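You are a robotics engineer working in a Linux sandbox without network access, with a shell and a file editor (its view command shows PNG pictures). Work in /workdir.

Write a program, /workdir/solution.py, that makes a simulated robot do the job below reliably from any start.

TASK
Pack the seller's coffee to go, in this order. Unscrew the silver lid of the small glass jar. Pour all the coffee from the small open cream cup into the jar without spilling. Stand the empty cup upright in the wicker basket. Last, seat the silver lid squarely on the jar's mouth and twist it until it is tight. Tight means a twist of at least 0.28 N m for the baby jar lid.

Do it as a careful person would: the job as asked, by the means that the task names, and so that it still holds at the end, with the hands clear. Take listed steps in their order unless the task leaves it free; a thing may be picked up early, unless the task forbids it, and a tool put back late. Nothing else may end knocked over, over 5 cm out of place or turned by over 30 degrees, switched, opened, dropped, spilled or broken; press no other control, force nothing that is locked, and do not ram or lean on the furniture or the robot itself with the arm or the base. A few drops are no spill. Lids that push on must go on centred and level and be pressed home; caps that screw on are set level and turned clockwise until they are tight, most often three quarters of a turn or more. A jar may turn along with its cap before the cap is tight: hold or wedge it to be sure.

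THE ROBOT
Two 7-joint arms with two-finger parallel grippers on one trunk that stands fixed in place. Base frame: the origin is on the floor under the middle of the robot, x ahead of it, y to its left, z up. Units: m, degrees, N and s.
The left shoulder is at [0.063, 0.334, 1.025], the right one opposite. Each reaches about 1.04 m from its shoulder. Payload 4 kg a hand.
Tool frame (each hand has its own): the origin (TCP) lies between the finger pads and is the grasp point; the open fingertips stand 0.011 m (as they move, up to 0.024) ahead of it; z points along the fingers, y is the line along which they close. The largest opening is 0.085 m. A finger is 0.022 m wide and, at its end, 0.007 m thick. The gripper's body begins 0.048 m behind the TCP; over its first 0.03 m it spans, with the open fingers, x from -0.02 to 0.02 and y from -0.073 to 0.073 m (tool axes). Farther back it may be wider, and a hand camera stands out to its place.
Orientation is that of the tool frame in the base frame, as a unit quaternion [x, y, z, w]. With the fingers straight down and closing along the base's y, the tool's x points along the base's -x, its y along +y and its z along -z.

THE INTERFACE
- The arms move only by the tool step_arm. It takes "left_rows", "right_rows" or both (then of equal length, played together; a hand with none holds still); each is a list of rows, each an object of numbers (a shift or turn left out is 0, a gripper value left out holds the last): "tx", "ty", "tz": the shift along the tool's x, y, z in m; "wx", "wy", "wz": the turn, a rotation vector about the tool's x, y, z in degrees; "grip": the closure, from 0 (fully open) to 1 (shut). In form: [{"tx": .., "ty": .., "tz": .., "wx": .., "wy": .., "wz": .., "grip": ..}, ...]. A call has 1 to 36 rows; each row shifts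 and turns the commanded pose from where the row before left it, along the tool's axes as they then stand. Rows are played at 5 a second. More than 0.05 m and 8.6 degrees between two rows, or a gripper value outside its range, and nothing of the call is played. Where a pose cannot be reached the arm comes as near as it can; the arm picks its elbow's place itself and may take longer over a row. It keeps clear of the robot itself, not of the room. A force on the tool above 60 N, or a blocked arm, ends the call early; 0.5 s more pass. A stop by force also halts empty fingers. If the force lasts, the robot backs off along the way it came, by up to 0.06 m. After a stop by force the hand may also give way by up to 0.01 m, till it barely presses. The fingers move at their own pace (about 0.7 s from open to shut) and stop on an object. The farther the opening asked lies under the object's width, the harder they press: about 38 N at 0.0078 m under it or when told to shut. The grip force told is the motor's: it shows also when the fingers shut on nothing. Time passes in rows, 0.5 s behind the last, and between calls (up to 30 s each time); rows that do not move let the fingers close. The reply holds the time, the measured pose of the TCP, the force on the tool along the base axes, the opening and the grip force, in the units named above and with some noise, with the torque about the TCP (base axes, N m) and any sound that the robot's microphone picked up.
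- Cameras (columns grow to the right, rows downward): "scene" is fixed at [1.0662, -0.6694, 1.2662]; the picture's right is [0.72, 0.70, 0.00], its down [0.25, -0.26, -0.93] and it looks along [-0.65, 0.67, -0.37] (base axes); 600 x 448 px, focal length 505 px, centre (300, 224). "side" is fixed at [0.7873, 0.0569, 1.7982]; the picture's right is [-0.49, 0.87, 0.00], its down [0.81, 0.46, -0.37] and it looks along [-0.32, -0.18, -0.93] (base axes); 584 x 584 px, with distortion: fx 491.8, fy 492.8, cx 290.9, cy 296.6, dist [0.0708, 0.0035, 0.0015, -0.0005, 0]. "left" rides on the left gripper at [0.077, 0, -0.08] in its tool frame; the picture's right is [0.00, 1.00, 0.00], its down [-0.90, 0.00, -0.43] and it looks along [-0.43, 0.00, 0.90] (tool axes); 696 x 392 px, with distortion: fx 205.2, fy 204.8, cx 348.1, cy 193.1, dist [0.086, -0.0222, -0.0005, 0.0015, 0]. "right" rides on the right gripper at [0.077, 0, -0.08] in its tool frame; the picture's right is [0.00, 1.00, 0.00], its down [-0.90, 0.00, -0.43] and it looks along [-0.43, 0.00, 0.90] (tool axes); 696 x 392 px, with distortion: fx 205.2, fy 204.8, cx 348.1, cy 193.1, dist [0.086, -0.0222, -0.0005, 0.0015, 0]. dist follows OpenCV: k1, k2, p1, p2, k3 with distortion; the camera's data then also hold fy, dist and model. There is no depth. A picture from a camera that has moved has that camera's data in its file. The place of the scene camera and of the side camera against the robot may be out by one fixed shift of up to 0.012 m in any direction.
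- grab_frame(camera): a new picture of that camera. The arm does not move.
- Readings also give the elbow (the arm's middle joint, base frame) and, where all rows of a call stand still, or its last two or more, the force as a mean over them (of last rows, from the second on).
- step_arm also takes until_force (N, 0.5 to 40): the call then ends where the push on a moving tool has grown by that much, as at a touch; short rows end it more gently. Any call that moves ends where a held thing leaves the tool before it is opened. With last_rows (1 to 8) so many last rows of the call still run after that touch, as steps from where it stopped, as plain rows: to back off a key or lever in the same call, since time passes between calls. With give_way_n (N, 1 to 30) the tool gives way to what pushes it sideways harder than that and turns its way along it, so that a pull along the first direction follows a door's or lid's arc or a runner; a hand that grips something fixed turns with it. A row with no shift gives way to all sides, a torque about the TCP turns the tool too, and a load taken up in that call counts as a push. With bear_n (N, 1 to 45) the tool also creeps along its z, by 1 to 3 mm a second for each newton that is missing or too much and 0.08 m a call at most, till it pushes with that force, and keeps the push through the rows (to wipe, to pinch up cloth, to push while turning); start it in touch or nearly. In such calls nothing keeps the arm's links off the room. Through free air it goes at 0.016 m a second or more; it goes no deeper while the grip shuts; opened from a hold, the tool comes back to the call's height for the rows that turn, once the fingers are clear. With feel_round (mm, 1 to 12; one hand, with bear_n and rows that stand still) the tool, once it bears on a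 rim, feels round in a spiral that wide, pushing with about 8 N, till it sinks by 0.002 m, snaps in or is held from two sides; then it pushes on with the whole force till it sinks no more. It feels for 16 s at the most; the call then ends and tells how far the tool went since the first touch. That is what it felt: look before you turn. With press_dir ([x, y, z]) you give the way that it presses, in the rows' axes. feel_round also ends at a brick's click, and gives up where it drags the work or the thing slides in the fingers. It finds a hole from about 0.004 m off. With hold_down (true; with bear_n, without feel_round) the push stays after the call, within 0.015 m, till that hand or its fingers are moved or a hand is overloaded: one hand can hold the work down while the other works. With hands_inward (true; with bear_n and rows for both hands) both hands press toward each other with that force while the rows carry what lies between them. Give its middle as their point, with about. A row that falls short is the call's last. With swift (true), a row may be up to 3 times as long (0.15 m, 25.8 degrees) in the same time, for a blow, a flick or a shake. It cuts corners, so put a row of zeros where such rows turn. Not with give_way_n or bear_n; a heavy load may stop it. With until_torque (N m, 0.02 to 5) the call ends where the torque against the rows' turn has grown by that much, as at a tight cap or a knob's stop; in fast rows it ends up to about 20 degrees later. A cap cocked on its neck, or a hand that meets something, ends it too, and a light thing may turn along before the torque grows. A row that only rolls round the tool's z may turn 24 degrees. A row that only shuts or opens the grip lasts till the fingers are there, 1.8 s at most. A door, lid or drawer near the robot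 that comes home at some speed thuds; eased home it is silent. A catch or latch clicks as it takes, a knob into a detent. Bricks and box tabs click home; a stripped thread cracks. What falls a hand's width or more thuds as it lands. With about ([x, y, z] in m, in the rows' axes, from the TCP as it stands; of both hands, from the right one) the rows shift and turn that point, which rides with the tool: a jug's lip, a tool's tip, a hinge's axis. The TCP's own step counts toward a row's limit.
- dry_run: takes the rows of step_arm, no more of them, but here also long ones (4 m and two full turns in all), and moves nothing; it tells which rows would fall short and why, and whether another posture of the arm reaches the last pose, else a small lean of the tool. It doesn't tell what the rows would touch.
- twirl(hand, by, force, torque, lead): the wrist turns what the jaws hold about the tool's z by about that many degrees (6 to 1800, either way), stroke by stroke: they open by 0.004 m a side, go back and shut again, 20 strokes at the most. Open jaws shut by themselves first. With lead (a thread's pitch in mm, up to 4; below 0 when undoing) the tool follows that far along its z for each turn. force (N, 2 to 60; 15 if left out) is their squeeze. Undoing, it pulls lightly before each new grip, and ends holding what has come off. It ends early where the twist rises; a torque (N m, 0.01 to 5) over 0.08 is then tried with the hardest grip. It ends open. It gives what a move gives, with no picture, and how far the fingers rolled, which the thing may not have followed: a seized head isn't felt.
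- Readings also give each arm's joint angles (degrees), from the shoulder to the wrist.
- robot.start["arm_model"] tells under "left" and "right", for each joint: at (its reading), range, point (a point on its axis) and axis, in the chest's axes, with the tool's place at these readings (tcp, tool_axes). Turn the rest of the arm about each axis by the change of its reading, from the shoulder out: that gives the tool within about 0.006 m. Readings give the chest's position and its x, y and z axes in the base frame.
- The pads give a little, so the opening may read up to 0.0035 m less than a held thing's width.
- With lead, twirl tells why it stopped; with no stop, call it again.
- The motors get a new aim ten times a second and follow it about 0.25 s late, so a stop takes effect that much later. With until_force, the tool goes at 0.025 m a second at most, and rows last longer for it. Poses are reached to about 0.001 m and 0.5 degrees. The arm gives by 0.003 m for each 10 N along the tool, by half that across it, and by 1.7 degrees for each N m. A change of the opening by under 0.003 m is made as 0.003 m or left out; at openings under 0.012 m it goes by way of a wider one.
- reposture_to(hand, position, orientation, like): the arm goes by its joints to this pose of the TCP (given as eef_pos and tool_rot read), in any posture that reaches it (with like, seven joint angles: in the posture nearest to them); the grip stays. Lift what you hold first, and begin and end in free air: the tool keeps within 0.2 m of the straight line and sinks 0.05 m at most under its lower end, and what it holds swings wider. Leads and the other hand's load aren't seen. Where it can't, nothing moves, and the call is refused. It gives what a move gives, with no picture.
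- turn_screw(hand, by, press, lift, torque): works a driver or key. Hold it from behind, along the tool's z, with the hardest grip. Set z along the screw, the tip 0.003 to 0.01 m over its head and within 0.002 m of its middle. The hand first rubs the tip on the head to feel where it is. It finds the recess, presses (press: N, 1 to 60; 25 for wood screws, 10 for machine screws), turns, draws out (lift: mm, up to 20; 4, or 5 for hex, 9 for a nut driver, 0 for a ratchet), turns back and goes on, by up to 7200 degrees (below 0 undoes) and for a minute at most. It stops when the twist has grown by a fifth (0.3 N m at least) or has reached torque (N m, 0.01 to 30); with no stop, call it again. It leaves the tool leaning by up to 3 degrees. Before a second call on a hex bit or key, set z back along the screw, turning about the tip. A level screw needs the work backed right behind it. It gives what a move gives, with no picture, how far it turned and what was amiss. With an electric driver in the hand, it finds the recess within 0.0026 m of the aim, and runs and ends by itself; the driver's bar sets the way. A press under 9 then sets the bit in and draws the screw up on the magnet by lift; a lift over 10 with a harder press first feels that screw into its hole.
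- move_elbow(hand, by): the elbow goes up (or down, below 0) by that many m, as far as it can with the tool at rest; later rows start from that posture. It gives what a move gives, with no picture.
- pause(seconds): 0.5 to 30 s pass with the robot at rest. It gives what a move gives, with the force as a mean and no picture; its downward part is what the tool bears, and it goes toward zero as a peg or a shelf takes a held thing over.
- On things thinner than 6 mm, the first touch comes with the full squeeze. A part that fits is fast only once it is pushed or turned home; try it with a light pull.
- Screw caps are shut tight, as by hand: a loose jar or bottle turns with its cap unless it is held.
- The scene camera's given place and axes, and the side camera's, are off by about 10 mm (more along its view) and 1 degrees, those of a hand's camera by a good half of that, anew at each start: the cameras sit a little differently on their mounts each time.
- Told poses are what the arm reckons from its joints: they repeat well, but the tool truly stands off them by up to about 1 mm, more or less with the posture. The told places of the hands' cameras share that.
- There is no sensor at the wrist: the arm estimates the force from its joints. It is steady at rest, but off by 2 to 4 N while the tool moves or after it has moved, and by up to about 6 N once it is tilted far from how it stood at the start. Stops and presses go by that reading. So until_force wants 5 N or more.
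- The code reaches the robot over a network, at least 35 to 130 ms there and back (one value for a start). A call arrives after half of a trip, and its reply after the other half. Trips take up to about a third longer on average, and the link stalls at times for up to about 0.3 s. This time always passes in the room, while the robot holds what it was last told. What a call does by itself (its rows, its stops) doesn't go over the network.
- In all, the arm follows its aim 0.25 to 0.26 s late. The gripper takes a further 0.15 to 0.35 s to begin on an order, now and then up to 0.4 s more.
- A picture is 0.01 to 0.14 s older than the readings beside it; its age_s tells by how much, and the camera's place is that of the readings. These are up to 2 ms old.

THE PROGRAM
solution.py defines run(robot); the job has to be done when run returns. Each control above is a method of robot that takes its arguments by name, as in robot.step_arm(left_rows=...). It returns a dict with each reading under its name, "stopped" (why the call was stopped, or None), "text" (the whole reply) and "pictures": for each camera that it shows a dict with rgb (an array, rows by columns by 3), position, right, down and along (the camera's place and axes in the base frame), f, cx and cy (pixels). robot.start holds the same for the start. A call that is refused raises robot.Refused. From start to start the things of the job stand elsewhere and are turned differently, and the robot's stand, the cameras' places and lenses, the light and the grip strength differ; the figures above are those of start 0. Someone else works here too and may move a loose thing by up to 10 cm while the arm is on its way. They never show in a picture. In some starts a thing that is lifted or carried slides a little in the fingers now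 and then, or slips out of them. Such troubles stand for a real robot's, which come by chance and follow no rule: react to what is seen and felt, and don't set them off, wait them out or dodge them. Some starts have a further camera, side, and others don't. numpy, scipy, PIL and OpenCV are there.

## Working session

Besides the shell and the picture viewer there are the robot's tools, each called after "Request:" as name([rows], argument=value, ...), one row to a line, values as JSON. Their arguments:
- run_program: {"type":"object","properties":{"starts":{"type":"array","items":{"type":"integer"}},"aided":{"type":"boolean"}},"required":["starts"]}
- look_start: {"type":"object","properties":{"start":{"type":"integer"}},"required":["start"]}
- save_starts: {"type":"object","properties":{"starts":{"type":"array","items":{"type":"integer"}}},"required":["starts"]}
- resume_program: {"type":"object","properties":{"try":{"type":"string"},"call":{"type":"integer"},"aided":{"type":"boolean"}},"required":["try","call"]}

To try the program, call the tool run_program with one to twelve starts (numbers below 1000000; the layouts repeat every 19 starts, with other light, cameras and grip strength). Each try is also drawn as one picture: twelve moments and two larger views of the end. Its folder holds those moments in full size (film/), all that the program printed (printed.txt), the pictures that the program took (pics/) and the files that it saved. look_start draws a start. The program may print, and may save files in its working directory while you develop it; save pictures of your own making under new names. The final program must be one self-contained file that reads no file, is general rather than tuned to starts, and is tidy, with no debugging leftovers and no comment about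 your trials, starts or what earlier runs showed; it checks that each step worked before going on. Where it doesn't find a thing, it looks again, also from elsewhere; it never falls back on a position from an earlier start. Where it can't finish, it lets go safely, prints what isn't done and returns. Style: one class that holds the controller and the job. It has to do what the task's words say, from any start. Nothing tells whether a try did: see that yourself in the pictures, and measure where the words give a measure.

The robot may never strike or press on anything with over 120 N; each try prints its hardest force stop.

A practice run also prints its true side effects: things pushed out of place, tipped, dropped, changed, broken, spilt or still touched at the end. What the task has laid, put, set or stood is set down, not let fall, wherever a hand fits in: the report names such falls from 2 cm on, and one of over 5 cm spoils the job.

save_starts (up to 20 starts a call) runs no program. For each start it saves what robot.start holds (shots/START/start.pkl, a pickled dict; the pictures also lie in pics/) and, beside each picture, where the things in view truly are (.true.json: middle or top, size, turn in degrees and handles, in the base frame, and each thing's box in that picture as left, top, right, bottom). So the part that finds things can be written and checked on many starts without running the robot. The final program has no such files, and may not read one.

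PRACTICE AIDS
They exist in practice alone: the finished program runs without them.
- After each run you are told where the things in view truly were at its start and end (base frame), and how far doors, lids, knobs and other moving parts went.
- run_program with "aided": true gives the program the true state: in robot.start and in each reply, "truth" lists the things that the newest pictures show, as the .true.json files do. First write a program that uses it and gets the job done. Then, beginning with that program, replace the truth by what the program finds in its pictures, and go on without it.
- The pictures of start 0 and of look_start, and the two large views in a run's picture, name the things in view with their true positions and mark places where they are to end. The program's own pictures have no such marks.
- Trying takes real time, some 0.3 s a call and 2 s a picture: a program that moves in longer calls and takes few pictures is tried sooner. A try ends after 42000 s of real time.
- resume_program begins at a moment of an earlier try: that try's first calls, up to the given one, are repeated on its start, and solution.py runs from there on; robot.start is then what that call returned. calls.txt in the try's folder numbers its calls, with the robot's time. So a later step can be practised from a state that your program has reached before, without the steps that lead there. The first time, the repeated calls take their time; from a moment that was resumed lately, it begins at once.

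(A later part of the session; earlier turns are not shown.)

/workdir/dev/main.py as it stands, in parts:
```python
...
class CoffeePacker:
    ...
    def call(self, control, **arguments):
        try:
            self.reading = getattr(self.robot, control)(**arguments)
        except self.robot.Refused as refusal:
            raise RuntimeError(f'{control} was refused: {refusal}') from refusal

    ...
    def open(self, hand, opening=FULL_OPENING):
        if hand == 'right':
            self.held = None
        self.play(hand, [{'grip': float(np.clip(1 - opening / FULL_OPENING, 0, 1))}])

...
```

Request:
run_program(starts=[38,34,30,40], aided=true)

```text
start 38: the program crashed; ended at 14 s after 3 calls; force stops 0; side effects: none; picture: runs/011_start38/film.png
truly, at the start (base frame, m): baby jar middle [0.63, -0.15, 0.831], turned 180.0 degrees; snack cup middle [0.696, -0.38, 0.826], turned 164.0 degrees; wicker basket top [0.549, 0.137, 0.807], turned -104.0 degrees; wicker basket middle [0.549, 0.137, 0.841], turned -104.0 degrees; baby jar lid middle [0.63, -0.15, 0.858], turned 180.0 degrees
truly, at the end (base frame, m): baby jar middle [0.63, -0.15, 0.831], turned 180.0 degrees; snack cup middle [0.696, -0.38, 0.826], turned 164.0 degrees; wicker basket top [0.549, 0.137, 0.807], turned -104.0 degrees; baby jar lid middle [0.63, -0.15, 0.858], turned 180.0 degrees; salt-labeled shaker flap middle [0.77, -0.267, 0.865], turned to -0.0 degrees (shut 0.0, open 120.0); salt-labeled shaker top middle [0.79, -0.265, 0.858], turned -176.0 degrees; pepper-labeled shaker flap middle [0.766, -0.178, 0.865], turned to -0.0 degrees (shut 0.0, open 120.0); salt-labeled shaker middle [0.79, -0.265, 0.83], turned -176.0 degrees
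truly, parts that move: salt-labeled shaker flap turns from 0 (shut) to 120 (open) degrees: -0 at the start, -0 to -0 on the way, -0 at the end; pepper-labeled shaker flap turns from 0 (shut) to 120 (open) degrees: -0 at the start, -0 to -0 on the way, -0 at the end
Traceback (most recent call last):
  File "solution.py", line 646, in run
    try: a.work(); print('DONE t=%.0f' % a.reading['t'], a.n)
         ~~~~~~^^
  File "solution.py", line 581, in work
    self.survey()
    ~~~~~~~~~~~^^
  File "solution.py", line 621, in survey
    R = s.aim(az, 64.5); s.travel('right', (np.array(c) - R @ CAMERA_PLACE, R)); s.shot('s%d' % k)
                         ~~~~~~~~^^^^^^^^^^^^^^^^^^^^^^^^^^^^^^^^^^^^^^^^^^^^^^
  File "solution.py", line 226, in travel
    self.rise(hand)
    ~~~~~~~~~^^^^^^
  File "solution.py", line 221, in rise
    if self.pose(hand)[0][2] < SAFE_HEIGHT - 0.005:
       ~~~~~~~~~^^^^^^
  File "solution.py", line 163, in pose
    return (np.array(self.reading[f'{hand}_eef_pos']),
                     ~~~~~~~~~~~~^^^^^^^^^^^^^^^^^^^
KeyError: 'right_eef_pos'

start 34: the program crashed; ended at 14 s after 3 calls; force stops 0; side effects: none; picture: runs/011_start34/film.png
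truly, at the start (base frame, m): baby jar middle [0.63, -0.05, 0.831], turned 180.0 degrees; snack cup middle [0.634, -0.126, 0.826], turned 6.0 degrees; wicker basket top [0.581, 0.245, 0.807], turned -83.0 degrees; baby jar lid middle [0.63, -0.05, 0.858], turned 180.0 degrees; wicker basket middle [0.581, 0.245, 0.841], turned -83.0 degrees; salt-labeled shaker flap middle [0.77, -0.167, 0.865], turned to -0.0 degrees (shut 0.0, open 120.0); pepper-labeled shaker flap middle [0.766, -0.078, 0.865], turned to -0.0 degrees (shut 0.0, open 120.0); salt-labeled shaker top middle [0.79, -0.165, 0.858], turned -176.0 degrees
truly, at the end (base frame, m): baby jar middle [0.63, -0.05, 0.831], turned 180.0 degrees; snack cup middle [0.634, -0.126, 0.826], turned 6.0 degrees; wicker basket top [0.581, 0.245, 0.807], turned -83.0 degrees; baby jar lid middle [0.63, -0.05, 0.858], turned 180.0 degrees; salt-labeled shaker flap middle [0.77, -0.167, 0.865], turned to -0.0 degrees (shut 0.0, open 120.0); mixing bowl lid middle [0.816, -0.51, 0.878], turned -90.0 degrees
truly, parts that move: salt-labeled shaker flap turns from 0 (shut) to 120 (open) degrees: -0 at the start, -0 to -0 on the way, -0 at the end; pepper-labeled shaker flap turns from 0 (shut) to 120 (open) degrees: -0 at the start, -0 to -0 on the way, -0 at the end
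Traceback (most recent call last):
  File "solution.py", line 646, in run
    try: a.work(); print('DONE t=%.0f' % a.reading['t'], a.n)
         ~~~~~~^^
  File "solution.py", line 581, in work
    self.survey()
    ~~~~~~~~~~~^^
  File "solution.py", line 621, in survey
    R = s.aim(az, 64.5); s.travel('right', (np.array(c) - R @ CAMERA_PLACE, R)); s.shot('s%d' % k)
                         ~~~~~~~~^^^^^^^^^^^^^^^^^^^^^^^^^^^^^^^^^^^^^^^^^^^^^^
  File "solution.py", line 226, in travel
    self.rise(hand)
    ~~~~~~~~~^^^^^^
  File "solution.py", line 221, in rise
    if self.pose(hand)[0][2] < SAFE_HEIGHT - 0.005:
       ~~~~~~~~~^^^^^^
  File "solution.py", line 163, in pose
    return (np.array(self.reading[f'{hand}_eef_pos']),
                     ~~~~~~~~~~~~^^^^^^^^^^^^^^^^^^^
KeyError: 'right_eef_pos'

start 30: the program crashed; ended at 15 s after 3 calls; force stops 0; side effects: none; picture: runs/011_start30/film.png
truly, at the start (base frame, m): baby jar middle [0.63, -0.15, 0.831], turned 180.0 degrees; snack cup middle [0.487, -0.12, 0.826], turned -174.0 degrees; wicker basket top [0.577, 0.306, 0.807], turned -180.0 degrees; wicker basket middle [0.577, 0.306, 0.841], turned -180.0 degrees; baby jar lid middle [0.63, -0.15, 0.858], turned 180.0 degrees
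truly, at the end (base frame, m): baby jar middle [0.63, -0.15, 0.831], turned 180.0 degrees; snack cup middle [0.487, -0.12, 0.826], turned -174.0 degrees; wicker basket top [0.577, 0.306, 0.807], turned -180.0 degrees; baby jar lid middle [0.63, -0.15, 0.858], turned 180.0 degrees; salt-labeled shaker flap middle [0.77, -0.266, 0.865], turned to -0.0 degrees (shut 0.0, open 120.0); salt-labeled shaker top middle [0.79, -0.265, 0.858], turned -176.0 degrees; pepper-labeled shaker flap middle [0.766, -0.178, 0.865], turned to -0.0 degrees (shut 0.0, open 120.0); salt-labeled shaker middle [0.79, -0.265, 0.83], turned -176.0 degrees
truly, parts that move: salt-labeled shaker flap turns from 0 (shut) to 120 (open) degrees: -0 at the start, -0 to -0 on the way, -0 at the end; pepper-labeled shaker flap turns from 0 (shut) to 120 (open) degrees: -0 at the start, -0 to -0 on the way, -0 at the end
Traceback (most recent call last):
  File "solution.py", line 646, in run
    try: a.work(); print('DONE t=%.0f' % a.reading['t'], a.n)
         ~~~~~~^^
  File "solution.py", line 581, in work
    self.survey()
    ~~~~~~~~~~~^^
  File "solution.py", line 621, in survey
    R = s.aim(az, 64.5); s.travel('right', (np.array(c) - R @ CAMERA_PLACE, R)); s.shot('s%d' % k)
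                         ~~~~~~~~^^^^^^^^^^^^^^^^^^^^^^^^^^^^^^^^^^^^^^^^^^^^^^
  File "solution.py", line 226, in travel
    self.rise(hand)
    ~~~~~~~~~^^^^^^
  File "solution.py", line 221, in rise
    if self.pose(hand)[0][2] < SAFE_HEIGHT - 0.005:
       ~~~~~~~~~^^^^^^
  File "solution.py", line 163, in pose
    return (np.array(self.reading[f'{hand}_eef_pos']),
                     ~~~~~~~~~~~~^^^^^^^^^^^^^^^^^^^
KeyError: 'right_eef_pos'

start 40: the program crashed; ended at 14 s after 3 calls; force stops 0; side effects: none; picture: runs/011_start40/film.png
truly, at the start (base frame, m): baby jar middle [0.63, -0.15, 0.831], turned 180.0 degrees; snack cup middle [0.495, -0.339, 0.826], turned 112.0 degrees; wicker basket top [0.568, 0.055, 0.807], turned 92.0 degrees; baby jar lid middle [0.63, -0.15, 0.858], turned 180.0 degrees; wicker basket middle [0.568, 0.055, 0.841], turned 92.0 degrees
truly, at the end (base frame, m): baby jar middle [0.63, -0.15, 0.831], turned 180.0 degrees; snack cup middle [0.495, -0.339, 0.826], turned 112.0 degrees; wicker basket top [0.568, 0.055, 0.807], turned 92.0 degrees; baby jar lid middle [0.63, -0.15, 0.858], turned 180.0 degrees; salt-labeled shaker flap middle [0.77, -0.266, 0.865], turned to -0.0 degrees (shut 0.0, open 120.0); salt-labeled shaker top middle [0.79, -0.265, 0.858], turned -176.0 degrees; pepper-labeled shaker flap middle [0.766, -0.178, 0.865], turned to -0.0 degrees (shut 0.0, open 120.0); salt-labeled shaker middle [0.79, -0.265, 0.83], turned -176.0 degrees
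truly, parts that move: salt-labeled shaker flap turns from 0 (shut) to 120 (open) degrees: -0 at the start, -0 to -0 on the way, -0 at the end; pepper-labeled shaker flap turns from 0 (shut) to 120 (open) degrees: -0 at the start, -0 to -0 on the way, -0 at the end
Traceback (most recent call last):
  File "solution.py", line 646, in run
    try: a.work(); print('DONE t=%.0f' % a.reading['t'], a.n)
         ~~~~~~^^
  File "solution.py", line 581, in work
    self.survey()
    ~~~~~~~~~~~^^
  File "solution.py", line 621, in survey
    R = s.aim(az, 64.5); s.travel('right', (np.array(c) - R @ CAMERA_PLACE, R)); s.shot('s%d' % k)
                         ~~~~~~~~^^^^^^^^^^^^^^^^^^^^^^^^^^^^^^^^^^^^^^^^^^^^^^
  File "solution.py", line 226, in travel
    self.rise(hand)
    ~~~~~~~~~^^^^^^
  File "solution.py", line 221, in rise
    if self.pose(hand)[0][2] < SAFE_HEIGHT - 0.005:
       ~~~~~~~~~^^^^^^
  File "solution.py", line 163, in pose
    return (np.array(self.reading[f'{hand}_eef_pos']),
                     ~~~~~~~~~~~~^^^^^^^^^^^^^^^^^^^
KeyError: 'right_eef_pos'
```

```bash
cd /workdir; python3 - <<'E'
s=open('dev/main.py').read()
s=s.replace("self.reading = getattr(self.robot, control)(**arguments)","self.reading = {**self.reading, **getattr(self.robot, control)(**arguments)}")
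open('dev/main.py','w').write(s)
E
cat dev/main.py dev/aid.py > solution.py
```

```text
(no output)
```

Request:
run_program(starts=[38], aided=true)

```text
start 38: the program ran to its end; ended at 308 s after 165 calls; force stops 0; side effects: jar is still touched; jar/cap is still touched; picture: runs/012_start38/film.png
truly, at the start (base frame, m): baby jar middle [0.63, -0.15, 0.831], turned 180.0 degrees; snack cup middle [0.696, -0.38, 0.826], turned 164.0 degrees; wicker basket top [0.549, 0.137, 0.807], turned -104.0 degrees; wicker basket middle [0.549, 0.137, 0.841], turned -104.0 degrees; baby jar lid middle [0.63, -0.15, 0.858], turned 180.0 degrees
truly, at the end (base frame, m): baby jar middle [0.627, -0.152, 0.831], turned 180.0 degrees; snack cup middle [0.549, 0.133, 0.833], turned -104.0 degrees; wicker basket top [0.549, 0.137, 0.807], turned -104.0 degrees; baby jar lid middle [0.627, -0.152, 0.858], turned -121.0 degrees; pepper-labeled shaker flap middle [0.766, -0.178, 0.865], turned to -0.0 degrees (shut 0.0, open 120.0); kitchen scale tare button middle [0.764, -0.07, 0.819], slid to -0.0 (shut 0.0, open 0.002); pepper-labeled shaker middle [0.79, -0.18, 0.83], turned 175.0 degrees; pepper-labeled shaker top middle [0.79, -0.18, 0.858], turned 175.0 degrees; salt-labeled shaker flap middle [0.77, -0.267, 0.865], turned to -0.0 degrees (shut 0.0, open 120.0); salt-labeled shaker middle [0.79, -0.265, 0.83], turned -176.0 degrees; salt-labeled shaker top middle [0.79, -0.265, 0.858], turned -176.0 degrees; scale power switch middle [0.764, 0.052, 0.822], slid to 0.0 (shut 0.0, open 0.008); kitchen scale middle [0.85, -0.015, 0.809], turned -90.0 degrees; wicker basket middle [0.549, 0.137, 0.841], turned -104.0 degrees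; serving bowl middle [0.81, -0.415, 0.83], turned 180.0 degrees; coin middle [0.76, 0.15, 0.801], turned 180.0 degrees
truly, parts that move: salt-labeled shaker flap turns from 0 (shut) to 120 (open) degrees: -0 at the start, -0 to -0 on the way, -0 at the end; pepper-labeled shaker flap turns from 0 (shut) to 120 (open) degrees: -0 at the start, -0 to -0 on the way, -0 at the end; kitchen scale tare button slides from 0 (shut) to 2 (open) mm: -0 at the start, -0 to -0 on the way, -0 at the end; scale power switch slides from 0 (shut) to 8 (open) mm: 0 at the start, 0 to 0 on the way, 0 at the end; dial turns from 0 (shut) to 355 (open) degrees: 0 at the start, 0 to 0 on the way, 0 at the end
   in hand cup [ 12.2  -0.  -17.1] tilt 4
   in hand cup [ 11.1   0.2 -15.9] tilt 6
   in hand cup [ 10.8   0.1 -16.7] tilt 6
   in hand cup [ 11.2   0.4 -16.3] tilt 6
   in hand cup [ 10.8   0.1 -16.2] tilt 6
FAIL 164 the lid does not get tight
```

```bash
cd /workdir; cut -c1-230 runs/012_start38/log.txt | sed -e 's/, / /g' | awk 'NR<=400' | grep -v "regrip_lid>open\|moved baby jar lid" | head -150
```

```text
1 6.1 _run_code>park_left>travel l [0.36 0.5801 1.1493] q [-47 -6 2 98 -13 66 32] F [0.9 0.6 0.1] Tz -0.03 0.01 w 0.0853 0.2 
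2 14.0 _run_code>survey>travel r [0.4652 -0.3603 1.1146] q [4 -5 9 104 -2 55 6] F [0.0 -0.5 0.6] Tz 0.08 0.04 w 0.0853 0.1 
4 16.2 survey>travel>move r [0.5647 -0.1395 1.1151] q [23 15 -6 82 15 61 -33] F [0.0 -0.6 0.9] Tz 0.1 -0.03 w 0.0853 0.0 right joints allow a turn about the tool's z of: [150.0 -240.0]
6 18.8 _run_code>survey>travel r [0.5071 0.1283 1.1142] q [31 36 -45 58 44 78 -50] F [-0.1 -0.3 0.7] Tz -0.02 0.03 w 0.0853 0.0 
      moved coin [0.76 0.15 0.801] -> [0.76 0.195 0.801] -110.0 0
      moved coin [0.76 0.195 0.801] -> [0.76 0.15 0.801] 180.0 0
      moved coin [0.76 0.15 0.801] -> [0.76 0.195 0.801] -110.0 0
8 21.3 survey>travel>move r [0.6251 -0.1756 0.9618] q [-26 55 -71 73 38 70 41] F [-0.6 1.7 1.1] Tz -0.18 0.13 w 0.0853 0.0 right joints allow a turn about the tool's z of: [260.0 -150.0]
10 29.7 _run_code>survey>travel r [0.6114 -0.1329 0.9621] q [65 66 98 76 -59 84 -26] F [-1.1 0.5 0.7] Tz 0.02 -0.08 w 0.0853 0.0 
      moved coin [0.76 0.195 0.801] -> [0.76 0.15 0.801] 180.0 0
12 35.9 _run_code>survey>travel r [0.5962 -0.1608 0.9496] q [3 26 -20 100 18 31 -15] F [0.2 -0.8 1.4] Tz 0.0 0.03 w 0.0853 0.0 
14 37.7 unscrew>hold_jar>travel>move r [0.63 -0.1496 0.95] q [12 45 -12 58 9 78 -32] F [-0.8 -0.4 0.2] Tz -0.09 0.05 w 0.0853 0.0 right joints allow a turn about the tool's z of: [160.0 -230.0]
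16 44.9 unscrew>hold_jar>travel l [0.4817 -0.1237 0.9696] q [71 40 0 110 -75 -58 31] F [-0.8 2.7 0.6] Tz 0.01 -0.22 w 0.0853 0.0 
17 45.8 unscrew>hold_jar>open l [0.482 -0.1237 0.9698] q [71 40 0 110 -75 -58 31] F [-0.7 2.7 0.6] Tz 0.02 -0.21 w 0.0853 0.1 left joints allow a turn about the tool's z of: [150.0 -210.0]
19 47.7 unscrew>hold_jar>move l [0.5591 -0.1373 0.8516] q [65 58 3 101 -62 -57 18] F [0.0 2.0 0.5] Tz 0.0 -0.16 w 0.0853 0.1 left joints allow a turn about the tool's z of: [240.0 -290.0]
21 51.4 unscrew>hold_jar>move l [0.6264 -0.1491 0.8265] q [60 63 5 91 -59 -51 20] F [0.2 2.9 0.6] Tz 0.0 -0.37 w 0.0853 0.1 left joints allow a turn about the tool's z of: [350.0 -290.0]
23 53.5 unscrew>hold_jar>shut_on l [0.6264 -0.1492 0.8258] q [60 63 5 91 -59 -51 20] F [0.1 2.8 1.4] Tz 0.01 -0.24 w 0.0644 37.3 left joints allow a turn about the tool's z of: [350.0 -290.0]
26 56.7 unscrew>regrip_lid>move r [0.6309 -0.1502 0.8705] q [16 48 -2 66 2 66 -69] F [0.4 -0.6 0.5] Tz -0.04 -0.25 w 0.0724 0.1 right joints allow a turn about the tool's z of: [130.0 -280.0]
27 58.6 unscrew>regrip_lid>shut_on r [0.6304 -0.1505 0.871] q [16 48 -2 66 2 66 -69] F [-0.1 -0.8 0.2] Tz -0.02 -0.16 w 0.0572 37.6 right joints allow a turn about the tool's z of: [130.0 -280.0]
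28 62.0 unscrew>move r [0.6296 -0.1492 0.8717] q [7 50 -22 66 18 68 1] F [-4.9 -0.6 1.7] Tz -0.03 -0.08 w 0.0572 37.7 right joints allow a turn about the tool's z of: [210.0 -200.0]
30 66.9 unscrew>regrip_lid>move r [0.6315 -0.1502 0.8733] q [16 48 -2 66 2 66 -68] F [0.6 -0.2 1.1] Tz -0.03 -0.1 w 0.072 0.0 right joints allow a turn about the tool's z of: [130.0 -270.0]
31 68.8 unscrew>regrip_lid>shut_on r [0.6312 -0.1511 0.8737] q [16 48 -2 66 2 67 -68] F [-1.7 -1.5 2.0] Tz -0.02 -0.13 w 0.0572 37.7 right joints allow a turn about the tool's z of: [130.0 -270.0]
      moved baby jar [0.628 -0.15 0.831] -> [0.629 -0.148 0.831] -176.0 0
32 72.2 unscrew>move r [0.6304 -0.1487 0.8745] q [7 50 -22 66 18 68 1] F [-0.5 1.1 3.2] Tz 0.0 0.01 w 0.0572 37.4 right joints allow a turn about the tool's z of: [210.0 -200.0]
      moved baby jar [0.629 -0.148 0.831] -> [0.628 -0.15 0.831] -176.0 0
34 76.3 unscrew>regrip_lid>move r [0.6301 -0.1503 0.8737] q [16 47 -2 67 1 66 -68] F [-0.6 0.8 -0.4] Tz -0.13 -0.07 w 0.072 0.1 right joints allow a turn about the tool's z of: [130.0 -270.0]
35 78.2 unscrew>regrip_lid>shut_on r [0.63 -0.1507 0.8739] q [16 47 -2 66 1 66 -68] F [-1.2 0.3 2.1] Tz -0.14 -0.06 w 0.0576 37.4 right joints allow a turn about the tool's z of: [130.0 -270.0]
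36 81.6 unscrew>move r [0.6298 -0.1487 0.875] q [7 49 -21 66 17 68 1] F [-1.1 0.7 2.1] Tz -0.13 -0.01 w 0.0576 37.7 right joints allow a turn about the tool's z of: [210.0 -200.0]
38 85.6 unscrew>regrip_lid>move r [0.6304 -0.151 0.8744] q [16 48 -3 66 2 67 -69] F [0.3 0.5 0.2] Tz -0.06 -0.06 w 0.0724 0.1 right joints allow a turn about the tool's z of: [130.0 -270.0]
39 87.5 unscrew>regrip_lid>shut_on r [0.6299 -0.1509 0.8747] q [16 48 -3 66 2 67 -69] F [0.1 -1.4 0.0] Tz -0.08 -0.3 w 0.0576 37.6 right joints allow a turn about the tool's z of: [130.0 -270.0]
40 91.0 unscrew>move r [0.6303 -0.1487 0.8751] q [8 49 -21 65 17 68 2] F [-0.3 0.0 3.0] Tz -0.14 -0.36 w 0.0576 37.4 right joints allow a turn about the tool's z of: [210.0 -190.0]
41 93.2 unscrew>lid_lifts r [0.6305 -0.1492 0.8885] q [7 49 -23 64 18 70 1] F [0.0 -0.7 1.3] Tz -0.2 -0.34 w 0.0576 37.0 right joints allow a turn about the tool's z of: [210.0 -190.0]
42 96.8 unscrew>glide>move r [0.6294 -0.1503 0.9196] q [11 46 -13 62 10 73 -33] F [0.7 0.4 0.0] Tz -0.07 -0.33 w 0.0576 37.5 right joints allow a turn about the tool's z of: [170.0 -230.0]
   in hand lid [-2.4  0.1  6.1] tilt 0
44 99.7 unscrew>put_aside>glide>move r [0.5919 -0.3099 0.9192] q [-8 38 -16 79 11 65 -8] F [0.3 0.6 0.4] Tz -0.11 -0.34 w 0.0572 35.0 right joints allow a turn about the tool's z of: [220.0 -210.0]
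45 102.2 put_aside>put>glide>move r [0.5915 -0.3104 0.833] q [-7 43 -15 85 12 53 -9] F [1.2 0.2 0.1] Tz 0.11 -0.32 w 0.0572 35.4 right joints allow a turn about the tool's z of: [220.0 -220.0]
46 104.6 unscrew>put_aside>put r [0.5917 -0.3101 0.8214] q [-6 44 -14 86 13 51 -9] F [0.4 1.0 1.3] Tz 0.02 -0.32 w 0.0572 34.9 right joints allow a turn about the tool's z of: [220.0 -220.0] / stopped in row 9 (right ha
47 105.8 unscrew>put_aside>put>open r [0.5917 -0.3101 0.8213] q [-6 44 -14 86 13 51 -9] F [0.4 0.7 0.9] Tz 0.02 -0.33 w 0.0731 0.1 right joints allow a turn about the tool's z of: [220.0 -220.0]
48 107.4 unscrew>put_aside>put>move r [0.5925 -0.3106 0.8719] q [-7 40 -15 83 11 58 -8] F [-0.3 -0.4 0.0] Tz -0.01 -0.33 w 0.0731 0.1 right joints allow a turn about the tool's z of: [220.0 -220.0]
49 108.8 unscrew>put_aside>put>rise r [0.5928 -0.3111 0.9492] q [-7 36 -16 76 10 69 -6] F [0.9 0.4 -1.1] Tz -0.05 -0.32 w 0.0731 0.0 right joints allow a turn about the tool's z of: [220.0 -210.0]
51 110.2 unscrew>release_jar>open l [0.6261 -0.1494 0.8256] q [60 63 5 91 -59 -51 20] F [-0.9 2.7 1.2] Tz -0.05 -0.31 w 0.085 0.1 left joints allow a turn about the tool's z of: [350.0 -290.0]
52 113.0 unscrew>release_jar l [0.4974 -0.1266 0.9697] q [70 40 2 109 -74 -56 31] F [-1.3 0.8 0.2] Tz -0.06 0.13 w 0.085 0.1 left joints allow a turn about the tool's z of: [150.0 -210.0]
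53 120.1 unscrew>release_jar>park_left>travel l [0.3598 0.5807 1.1496] q [-47 -6 2 98 -13 66 32] F [0.0 1.0 0.1] Tz -0.08 0.02 w 0.085 0.1 
54 122.0 pour>take>travel>move r [0.6963 -0.3793 0.9498] q [4 30 6 99 23 16 -36] F [-0.2 -1.0 2.6] Tz -0.03 -0.05 w 0.0731 0.1 right joints allow a turn about the tool's z of: [220.0 -250.0]
55 122.8 pour>take>open r [0.6958 -0.3797 0.9495] q [5 30 7 99 23 16 -36] F [-0.7 -1.2 2.8] Tz 0.0 -0.05 w 0.0731 0.0 right joints allow a turn about the tool's z of: [220.0 -250.0]
57 125.8 pour>take>move r [0.6965 -0.3796 0.8942] q [9 35 12 103 24 7 -39] F [-0.1 -1.1 2.4] Tz 0.1 -0.05 w 0.0731 0.1 right joints allow a turn about the tool's z of: [230.0 -260.0]
59 127.3 pour>take>move r [0.696 -0.3806 0.8744] q [11 37 16 104 24 3 -41] F [-0.6 -1.6 2.3] Tz 0.22 -0.05 w 0.0731 0.0 right joints allow a turn about the tool's z of: [230.0 -270.0]
61 129.8 pour>take>move r [0.6961 -0.3794 0.8289] q [12 43 18 105 22 -3 -41] F [-1.2 -1.8 2.8] Tz 0.13 -0.05 w 0.0731 0.1 right joints allow a turn about the tool's z of: [240.0 -340.0]
62 131.8 pour>take>shut_on r [0.6956 -0.3794 0.8291] q [13 43 20 106 22 -4 -41] F [-0.9 -1.2 2.7] Tz 0.14 -0.13 w 0.054 38.1 right joints allow a turn about the tool's z of: [240.0 -340.0]
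63 135.0 pour>take>glide>move r [0.6959 -0.3804 0.914] q [8 33 12 102 23 10 -38] F [-1.1 -1.5 1.0] Tz 0.12 -0.12 w 0.0536 37.1 right joints allow a turn about the tool's z of: [220.0 -260.0]
      moved snack cup [0.696 -0.379 0.826] -> [0.695 -0.38 0.909] 164.0 4
   in hand cup [ 12.2  -0.  -17.1] tilt 4
65 139.9 pour>glide>move r [0.5255 -0.21 0.9256] q [8 16 -5 130 32 -4 -27] F [0.0 -0.7 1.6] Tz 0.08 -0.03 w 0.0536 37.2 right joints allow a turn about the tool's z of: [260.0 -250.0]
      moved snack cup [0.695 -0.38 0.909] -> [0.524 -0.21 0.919] -162.0 6
67 141.9 pour>glide>move r [0.572 -0.1967 0.9097] q [11 23 -2 123 30 -4 -26] F [-0.2 -0.4 0.6] Tz 0.12 -0.06 w 0.0536 37.0 right joints allow a turn about the tool's z of: [260.0 -260.0]
      moved snack cup [0.524 -0.21 0.919] -> [0.57 -0.197 0.903] -162.0 6
   in hand cup [ 11.1   0.2 -15.9] tilt 6
70 143.7 pour>glide>move r [0.609 -0.1831 0.9066] q [8 27 -6 116 31 -1 -25] F [-0.6 -0.9 1.2] Tz 0.02 -0.09 w 0.0536 36.9 right joints allow a turn about the tool's z of: [270.0 -260.0]
      moved snack cup [0.571 -0.197 0.903] -> [0.608 -0.183 0.9] -161.0 6
71 152.8 pour>move r [0.6365 -0.1541 0.9224] q [44 62 38 135 -2 -92 105] F [-0.4 -1.6 4.9] Tz 0.24 -0.1 w 0.0536 36.4 right joints allow a turn about the tool's z of: [360.0 -160.0]
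      moved snack cup [0.608 -0.183 0.9] -> [0.642 -0.156 0.926] -126.0 116
72 155.9 _run_module_as_main>_run_code>pour r [0.6363 -0.154 0.9227] q [44 62 38 135 -1 -92 105] F [-0.4 -1.6 4.9] Tz 0.24 -0.11 w 0.0536 37.3 
73 163.1 pour>move r [0.6088 -0.1835 0.9072] q [9 27 -6 116 10 -1 -4] F [0.0 -1.4 1.9] Tz 0.08 -0.19 w 0.0536 36.4 right joints allow a turn about the tool's z of: [270.0 -260.0]
      moved snack cup [0.642 -0.156 0.927] -> [0.607 -0.184 0.9] -161.0 6
   in hand cup [ 10.8   0.1 -16.7] tilt 6
75 164.2 stow_cup>rise r [0.6091 -0.1835 0.9503] q [5 22 -10 113 10 7 -4] F [0.0 -0.9 2.7] Tz 0.07 -0.13 w 0.0536 36.8 right joints allow a turn about the tool's z of: [250.0 -240.0]
      moved snack cup [0.607 -0.184 0.901] -> [0.608 -0.184 0.944] -161.0 6
   in hand cup [ 11.2   0.4 -16.3] tilt 6
77 167.7 _run_code>stow_cup>travel r [0.5496 0.1383 0.9696] q [2 52 -64 82 44 37 7] F [0.4 -0.3 1.2] Tz -0.08 -0.06 w 0.0536 36.5 
      moved snack cup [0.608 -0.184 0.944] -> [0.549 0.137 0.963] -107.0 6
      moved coin [0.76 0.15 0.801] -> [0.76 0.195 0.801] -110.0 0
      moved coin [0.76 0.195 0.801] -> [0.76 0.15 0.801] 180.0 0
      moved coin [0.76 0.15 0.801] -> [0.76 0.195 0.801] -110.0 0
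      moved coin [0.76 0.195 0.801] -> [0.76 0.15 0.801] 180.0 0
      moved coin [0.76 0.15 0.801] -> [0.76 0.195 0.801] -110.0 0
   in hand cup [ 10.8   0.1 -16.2] tilt 6
80 170.2 stow_cup>glide>move r [0.5489 0.1386 0.8994] q [4 55 -57 87 48 27 4] F [0.1 0.4 2.2] Tz -0.01 -0.07 w 0.0536 36.8 right joints allow a turn about the tool's z of: [260.0 -190.0]
      moved snack cup [0.549 0.137 0.963] -> [0.549 0.137 0.893] -107.0 6
      moved coin [0.76 0.195 0.801] -> [0.76 0.15 0.801] 180.0 0
      moved coin [0.76 0.15 0.801] -> [0.76 0.195 0.801] -110.0 0
      moved coin [0.76 0.195 0.801] -> [0.76 0.15 0.801] 180.0 0
      moved coin [0.76 0.15 0.801] -> [0.76 0.195 0.801] -110.0 0
82 172.1 stow_cup>put>glide>move r [0.5497 0.1379 0.8513] q [5 58 -52 89 52 21 1] F [1.0 0.8 1.6] Tz -0.01 -0.07 w 0.0536 36.2 right joints allow a turn about the tool's z of: [270.0 -190.0]
      moved snack cup [0.549 0.137 0.893] -> [0.549 0.137 0.845] -107.0 6
      moved coin [0.76 0.195 0.801] -> [0.76 0.15 0.801] 180.0 0
      moved coin [0.76 0.15 0.801] -> [0.76 0.195 0.801] -110.0 0
83 174.4 stow_cup>put r [0.5498 0.1384 0.8425] q [6 59 -51 90 52 20 1] F [0.6 0.6 2.1] Tz -0.02 -0.04 w 0.0536 36.2 right joints allow a turn about the tool's z of: [270.0 -190.0] / stopped in row 8 (right hand): the fo
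      moved snack cup [0.549 0.137 0.845] -> [0.549 0.137 0.836] -107.0 6
      moved coin [0.76 0.195 0.801] -> [0.76 0.15 0.801] 180.0 0
      moved coin [0.76 0.15 0.801] -> [0.76 0.195 0.801] -110.0 0
84 175.6 stow_cup>put>open r [0.5498 0.1384 0.8425] q [6 59 -51 90 52 20 1] F [0.5 0.7 1.8] Tz -0.02 -0.04 w 0.0695 0.0 right joints allow a turn about the tool's z of: [270.0 -190.0]
      moved snack cup [0.549 0.137 0.836] -> [0.549 0.133 0.833] -104.0 0
      moved coin [0.76 0.195 0.801] -> [0.76 0.15 0.801] 180.0 0
      moved coin [0.76 0.15 0.801] -> [0.76 0.195 0.801] -110.0 0
85 177.2 stow_cup>put>move r [0.5501 0.1384 0.8924] q [4 56 -57 87 48 27 4] F [0.3 0.0 0.6] Tz -0.06 -0.04 w 0.0695 0.1 right joints allow a turn about the tool's z of: [260.0 -190.0]
      moved coin [0.76 0.195 0.801] -> [0.76 0.15 0.801] 180.0 0
      moved coin [0.76 0.15 0.801] -> [0.76 0.195 0.801] -110.0 0
86 178.4 stow_cup>put>rise r [0.5503 0.1378 0.9498] q [2 53 -62 84 44 34 7] F [0.3 -0.2 1.5] Tz -0.13 -0.03 w 0.0695 0.1 right joints allow a turn about the tool's z of: [250.0 -180.0]
      moved coin [0.76 0.195 0.801] -> [0.76 0.15 0.801] 180.0 0
      moved coin [0.76 0.15 0.801] -> [0.76 0.195 0.801] -110.0 0
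87 181.9 shut_jar>find>travel r [0.5548 -0.3115 0.9647] q [0 15 -3 111 1 28 0] F [0.5 -0.6 1.8] Tz 0.06 0.01 w 0.0695 0.0 
89 184.2 shut_jar>find>travel>move r [0.595 -0.1617 0.9654] q [12 23 -7 100 5 32 -3] F [0.5 -1.4 1.6] Tz 0.02 0.0 w 0.0695 0.1 right joints allow a turn about the tool's z of: [230.0 -230.0]
      moved coin [0.76 0.195 0.801] -> [0.76 0.15 0.801] 180.0 0
91 186.7 shut_jar>hold_jar>travel>move r [0.6276 -0.1493 0.9497] q [18 44 1 60 -1 77 -27] F [-1.1 0.6 -0.2] Tz -0.11 -0.03 w 0.0695 0.1 right joints allow a turn about the tool's z of: [170.0 -230.0]
93 194.2 shut_jar>hold_jar>travel l [0.4802 -0.1244 0.9702] q [71 40 0 111 -75 -59 31] F [0.1 0.9 2.1] Tz -0.1 -0.1 w 0.085 0.1 
94 195.0 shut_jar>hold_jar>open l [0.4803 -0.1243 0.9703] q [71 40 0 111 -75 -59 31] F [0.1 0.9 2.1] Tz -0.1 -0.11 w 0.085 0.1 left joints allow a turn about the tool's z of: [150.0 -210.0]
96 197.0 shut_jar>hold_jar>move l [0.5557 -0.1359 0.8509] q [65 58 3 102 -62 -57 18] F [0.5 3.4 1.5] Tz -0.1 -0.43 w 0.085 0.0 left joints allow a turn about the tool's z of: [240.0 -290.0]
98 200.8 shut_jar>hold_jar>move l [0.625 -0.1499 0.8263] q [60 63 5 91 -59 -51 21] F [-0.1 3.0 0.5] Tz -0.1 -0.51 w 0.085 0.1 left joints allow a turn about the tool's z of: [360.0 -290.0]
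100 202.8 shut_jar>hold_jar>shut_on l [0.625 -0.1503 0.827] q [60 63 5 91 -60 -51 21] F [0.1 1.9 0.2] Tz -0.1 -0.38 w 0.0637 37.4 left joints allow a turn about the tool's z of: [360.0 -290.0]
102 205.4 shut_jar>take>travel>move r [0.5902 -0.3099 0.9498] q [4 34 4 77 -2 69 -18] F [-0.2 0.2 1.5] Tz 0.06 -0.37 w 0.0695 0.2 right joints allow a turn about the tool's z of: [200.0 -230.0]
103 206.6 shut_jar>take>open r [0.5902 -0.3098 0.9497] q [4 34 4 77 -2 69 -18] F [0.0 0.2 1.4] Tz 0.07 -0.37 w 0.0763 0.0 right joints allow a turn about the tool's z of: [200.0 -230.0]
105 209.9 shut_jar>take>move r [0.5898 -0.3101 0.8862] q [4 38 3 83 -2 59 -18] F [0.7 -0.6 0.1] Tz 0.09 -0.39 w 0.0763 0.2 right joints allow a turn about the tool's z of: [200.0 -240.0]
107 212.6 shut_jar>take>move r [0.5897 -0.3104 0.8578] q [4 40 3 84 -3 56 -18] F [0.5 0.5 1.0] Tz 0.05 -0.38 w 0.0763 0.0 right joints allow a turn about the tool's z of: [200.0 -240.0]
109 214.8 shut_jar>take>move r [0.5898 -0.31 0.8206] q [4 43 3 87 -3 50 -17] F [1.1 0.1 0.3] Tz 0.06 -0.38 w 0.0763 0.0 right joints allow a turn about the tool's z of: [200.0 -240.0]
110 216.7 shut_jar>take>shut_on r [0.5898 -0.31 0.8211] q [4 43 3 87 -3 50 -17] F [1.1 0.2 0.5] Tz 0.07 -0.39 w 0.0572 37.6 right joints allow a turn about the tool's z of: [200.0 -240.0]
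111 219.9 shut_jar>take>glide>move r [0.5901 -0.3096 0.9057] q [4 37 3 81 -2 62 -18] F [0.2 0.0 0.0] Tz -0.06 -0.39 w 0.0572 37.6 right joints allow a turn about the tool's z of: [200.0 -240.0]
   in hand lid [-0.3 -0.5  6.2] tilt 0
113 223.3 shut_jar>glide>move r [0.628 -0.1516 0.9054] q [13 46 -8 64 6 71 9] F [-0.4 0.0 0.2] Tz -0.04 -0.39 w 0.0572 37.5 right joints allow a turn about the tool's z of: [210.0 -190.0]
   in hand lid [-1.1 -0.1  5.9] tilt 0
115 224.8 shut_jar>glide>move r [0.6298 -0.1508 0.8896] q [13 47 -8 65 6 69 9] F [-0.5 -0.1 -0.3] Tz -0.01 -0.38 w 0.0572 37.8 right joints allow a turn about the tool's z of: [210.0 -190.0]
116 229.5 shut_jar r [0.6289 -0.1507 0.8743] q [13 48 -8 66 6 67 9] F [-0.9 0.1 1.0] Tz 0.11 -0.37 w 0.0572 37.7 right joints allow a turn about the tool's z of: [210.0 -190.0] / stopped in row 20 (right hand): the forc
118 231.6 shut_jar>regrip_lid>move r [0.6282 -0.1513 0.8745] q [14 48 -8 66 6 66 8] F [-0.2 0.4 0.0] Tz 0.12 -0.34 w 0.0724 0.0 right joints allow a turn about the tool's z of: [210.0 -190.0]
119 233.3 shut_jar>regrip_lid>shut_on r [0.6281 -0.1511 0.8747] q [14 48 -8 66 6 66 8] F [-0.4 0.7 0.3] Tz 0.16 -0.32 w 0.0572 37.8 right joints allow a turn about the tool's z of: [210.0 -190.0]
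120 234.4 _run_code>shut_jar>twist_felt r [0.6281 -0.1511 0.8747] q [14 48 -8 66 6 66 8] F [-0.3 0.7 0.4] Tz 0.15 -0.34 w 0.0572 37.7 
121 239.0 shut_jar r [0.6283 -0.1505 0.8739] q [23 48 12 67 -9 67 -62] F [-0.1 0.8 4.5] Tz 0.08 -0.43 w 0.0572 38.0 right joints allow a turn about the tool's z of: [130.0 -270.0]
122 240.1 _run_code>shut_jar>twist_felt r [0.6281 -0.1504 0.8739] q [23 48 12 67 -9 67 -62] F [-0.9 1.0 4.9] Tz 0.06 -0.23 w 0.0572 37.6 
124 244.6 shut_jar>regrip_lid>move r [0.6283 -0.1514 0.8721] q [13 48 -8 67 6 66 9] F [0.2 -1.7 0.7] Tz -0.1 -0.11 w 0.0724 0.1 right joints allow a turn about the tool's z of: [210.0 -190.0]
125 246.5 shut_jar>regrip_lid>shut_on r [0.6282 -0.1512 0.873] q [13 48 -8 67 6 66 9] F [-1.4 0.4 3.3] Tz -0.14 -0.01 w 0.0576 37.6 right joints allow a turn about the tool's z of: [210.0 -190.0]
126 247.6 _run_code>shut_jar>twist_felt r [0.6282 -0.1512 0.873] q [13 48 -8 67 6 66 9] F [-1.3 0.5 3.3] Tz -0.14 -0.02 w 0.0576 37.4 
127 252.8 shut_jar r [0.6281 -0.151 0.8721] q [23 47 12 68 -9 66 -62] F [0.7 2.2 0.2] Tz 0.14 -0.08 w 0.0576 37.8 right joints allow a turn about the tool's z of: [130.0 -270.0]
128 253.9 _run_code>shut_jar>twist_felt r [0.6284 -0.151 0.8722] q [23 47 12 67 -9 66 -61] F [-0.3 2.7 0.4] Tz 0.11 -0.06 w 0.0576 37.4 
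130 258.1 shut_jar>regrip_lid>move r [0.628 -0.151 0.8734] q [14 48 -8 67 6 66 8] F [-0.2 0.0 0.3] Tz 0.1 -0.12 w 0.0724 0.1 right joints allow a turn about the tool's z of: [210.0 -190.0]
131 259.8 shut_jar>regrip_lid>shut_on r [0.6281 -0.1511 0.8737] q [14 48 -8 67 6 66 9] F [-0.7 -0.2 0.3] Tz 0.05 -0.18 w 0.058 37.4 right joints allow a turn about the tool's z of: [210.0 -190.0]
132 261.0 _run_code>shut_jar>twist_felt r [0.6281 -0.1511 0.8737] q [14 48 -8 67 6 66 9] F [-0.6 -0.2 0.3] Tz 0.05 -0.18 w 0.058 38.0 
133 265.6 shut_jar r [0.6285 -0.1505 0.8729] q [23 47 12 67 -10 67 -61] F [-0.7 -0.6 4.1] Tz -0.2 -0.43 w 0.058 37.7 right joints allow a turn about the tool's z of: [130.0 -270.0]
134 266.7 _run_code>shut_jar>twist_felt r [0.6285 -0.1505 0.8729] q [23 47 12 67 -10 67 -61] F [-1.5 -0.6 5.6] Tz -0.19 -0.34 w 0.058 37.3 
136 270.7 shut_jar>regrip_lid>move r [0.6284 -0.151 0.8711] q [14 48 -8 67 6 66 9] F [1.0 -0.4 0.3] Tz 0.01 -0.45 w 0.072 0.0 right joints allow a turn about the tool's z of: [210.0 -190.0]
137 272.7 shut_jar>regrip_lid>shut_on r [0.6283 -0.1507 0.8713] q [14 48 -7 67 6 66 9] F [0.9 -0.5 0.5] Tz 0.0 -0.45 w 0.058 37.9 right joints allow a turn about the tool's z of: [210.0 -190.0]
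138 273.8 _run_code>shut_jar>twist_felt r [0.6283 -0.1507 0.8713] q [14 48 -7 67 6 66 9] F [1.1 -0.5 0.5] Tz 0.0 -0.44 w 0.058 37.4 
139 277.0 shut_jar r [0.6283 -0.1509 0.871] q [17 47 -1 67 1 66 -14] F [-0.3 -0.4 0.4] Tz -0.11 -0.33 w 0.058 37.8 right joints allow a turn about the tool's z of: [190.0 -220.0] / stopped in row 8 (right hand): the tor
140 278.1 _run_code>shut_jar>twist_felt r [0.6283 -0.1509 0.871] q [17 47 -1 67 1 66 -14] F [-0.4 -0.3 0.5] Tz -0.13 -0.3 w 0.058 37.5 
142 280.9 shut_jar>regrip_lid>move r [0.6282 -0.1513 0.8716] q [14 48 -7 67 6 66 9] F [0.7 0.1 1.6] Tz -0.14 -0.57 w 0.072 0.0 right joints allow a turn about the tool's z of: [210.0 -190.0]
143 283.3 shut_jar>regrip_lid>shut_on r [0.6281 -0.151 0.8716] q [14 48 -7 67 6 66 9] F [0.3 0.2 1.3] Tz -0.13 -0.57 w 0.058 37.6 right joints allow a turn about the tool's z of: [210.0 -190.0]
144 284.4 _run_code>shut_jar>twist_felt r [0.6281 -0.151 0.8716] q [14 48 -7 67 6 66 9] F [0.5 0.2 1.2] Tz -0.12 -0.56 w 0.058 37.7 
145 285.4 shut_jar r [0.6281 -0.1509 0.8715] q [14 48 -7 67 5 66 6] F [0.6 1.4 0.6] Tz -0.49 -0.12 w 0.058 37.6 right joints allow a turn about the tool's z of: [210.0 -190.0] / stopped in row 3 (right hand): the torque
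146 286.5 _run_code>shut_jar>twist_felt r [0.6281 -0.151 0.8715] q [14 48 -7 67 5 66 6] F [-0.1 1.7 0.7] Tz -0.52 -0.1 w 0.058 37.5 
148 288.6 shut_jar>regrip_lid>move r [0.6283 -0.1514 0.8717] q [14 48 -7 67 6 66 9] F [0.3 0.2 0.3] Tz -0.13 -0.34 w 0.072 0.1 right joints allow a turn about the tool's z of: [210.0 -190.0]
149 290.3 shut_jar>regrip_lid>shut_on r [0.6282 -0.1512 0.8717] q [14 48 -7 67 6 66 9] F [0.3 0.4 0.2] Tz -0.13 -0.34 w 0.058 37.5 right joints allow a turn about the tool's z of: [210.0 -190.0]
150 291.4 _run_code>shut_jar>twist_felt r [0.6282 -0.1512 0.8717] q [14 48 -7 67 6 66 9] F [0.4 0.3 0.4] Tz -0.14 -0.33 w 0.058 37.4 
151 292.5 shut_jar r [0.6281 -0.1513 0.8717] q [14 48 -7 67 5 66 6] F [0.5 0.2 0.4] Tz -0.08 -0.26 w 0.058 37.8 right joints allow a turn about the tool's z of: [210.0 -200.0] / stopped in row 3 (right hand): the torque
```

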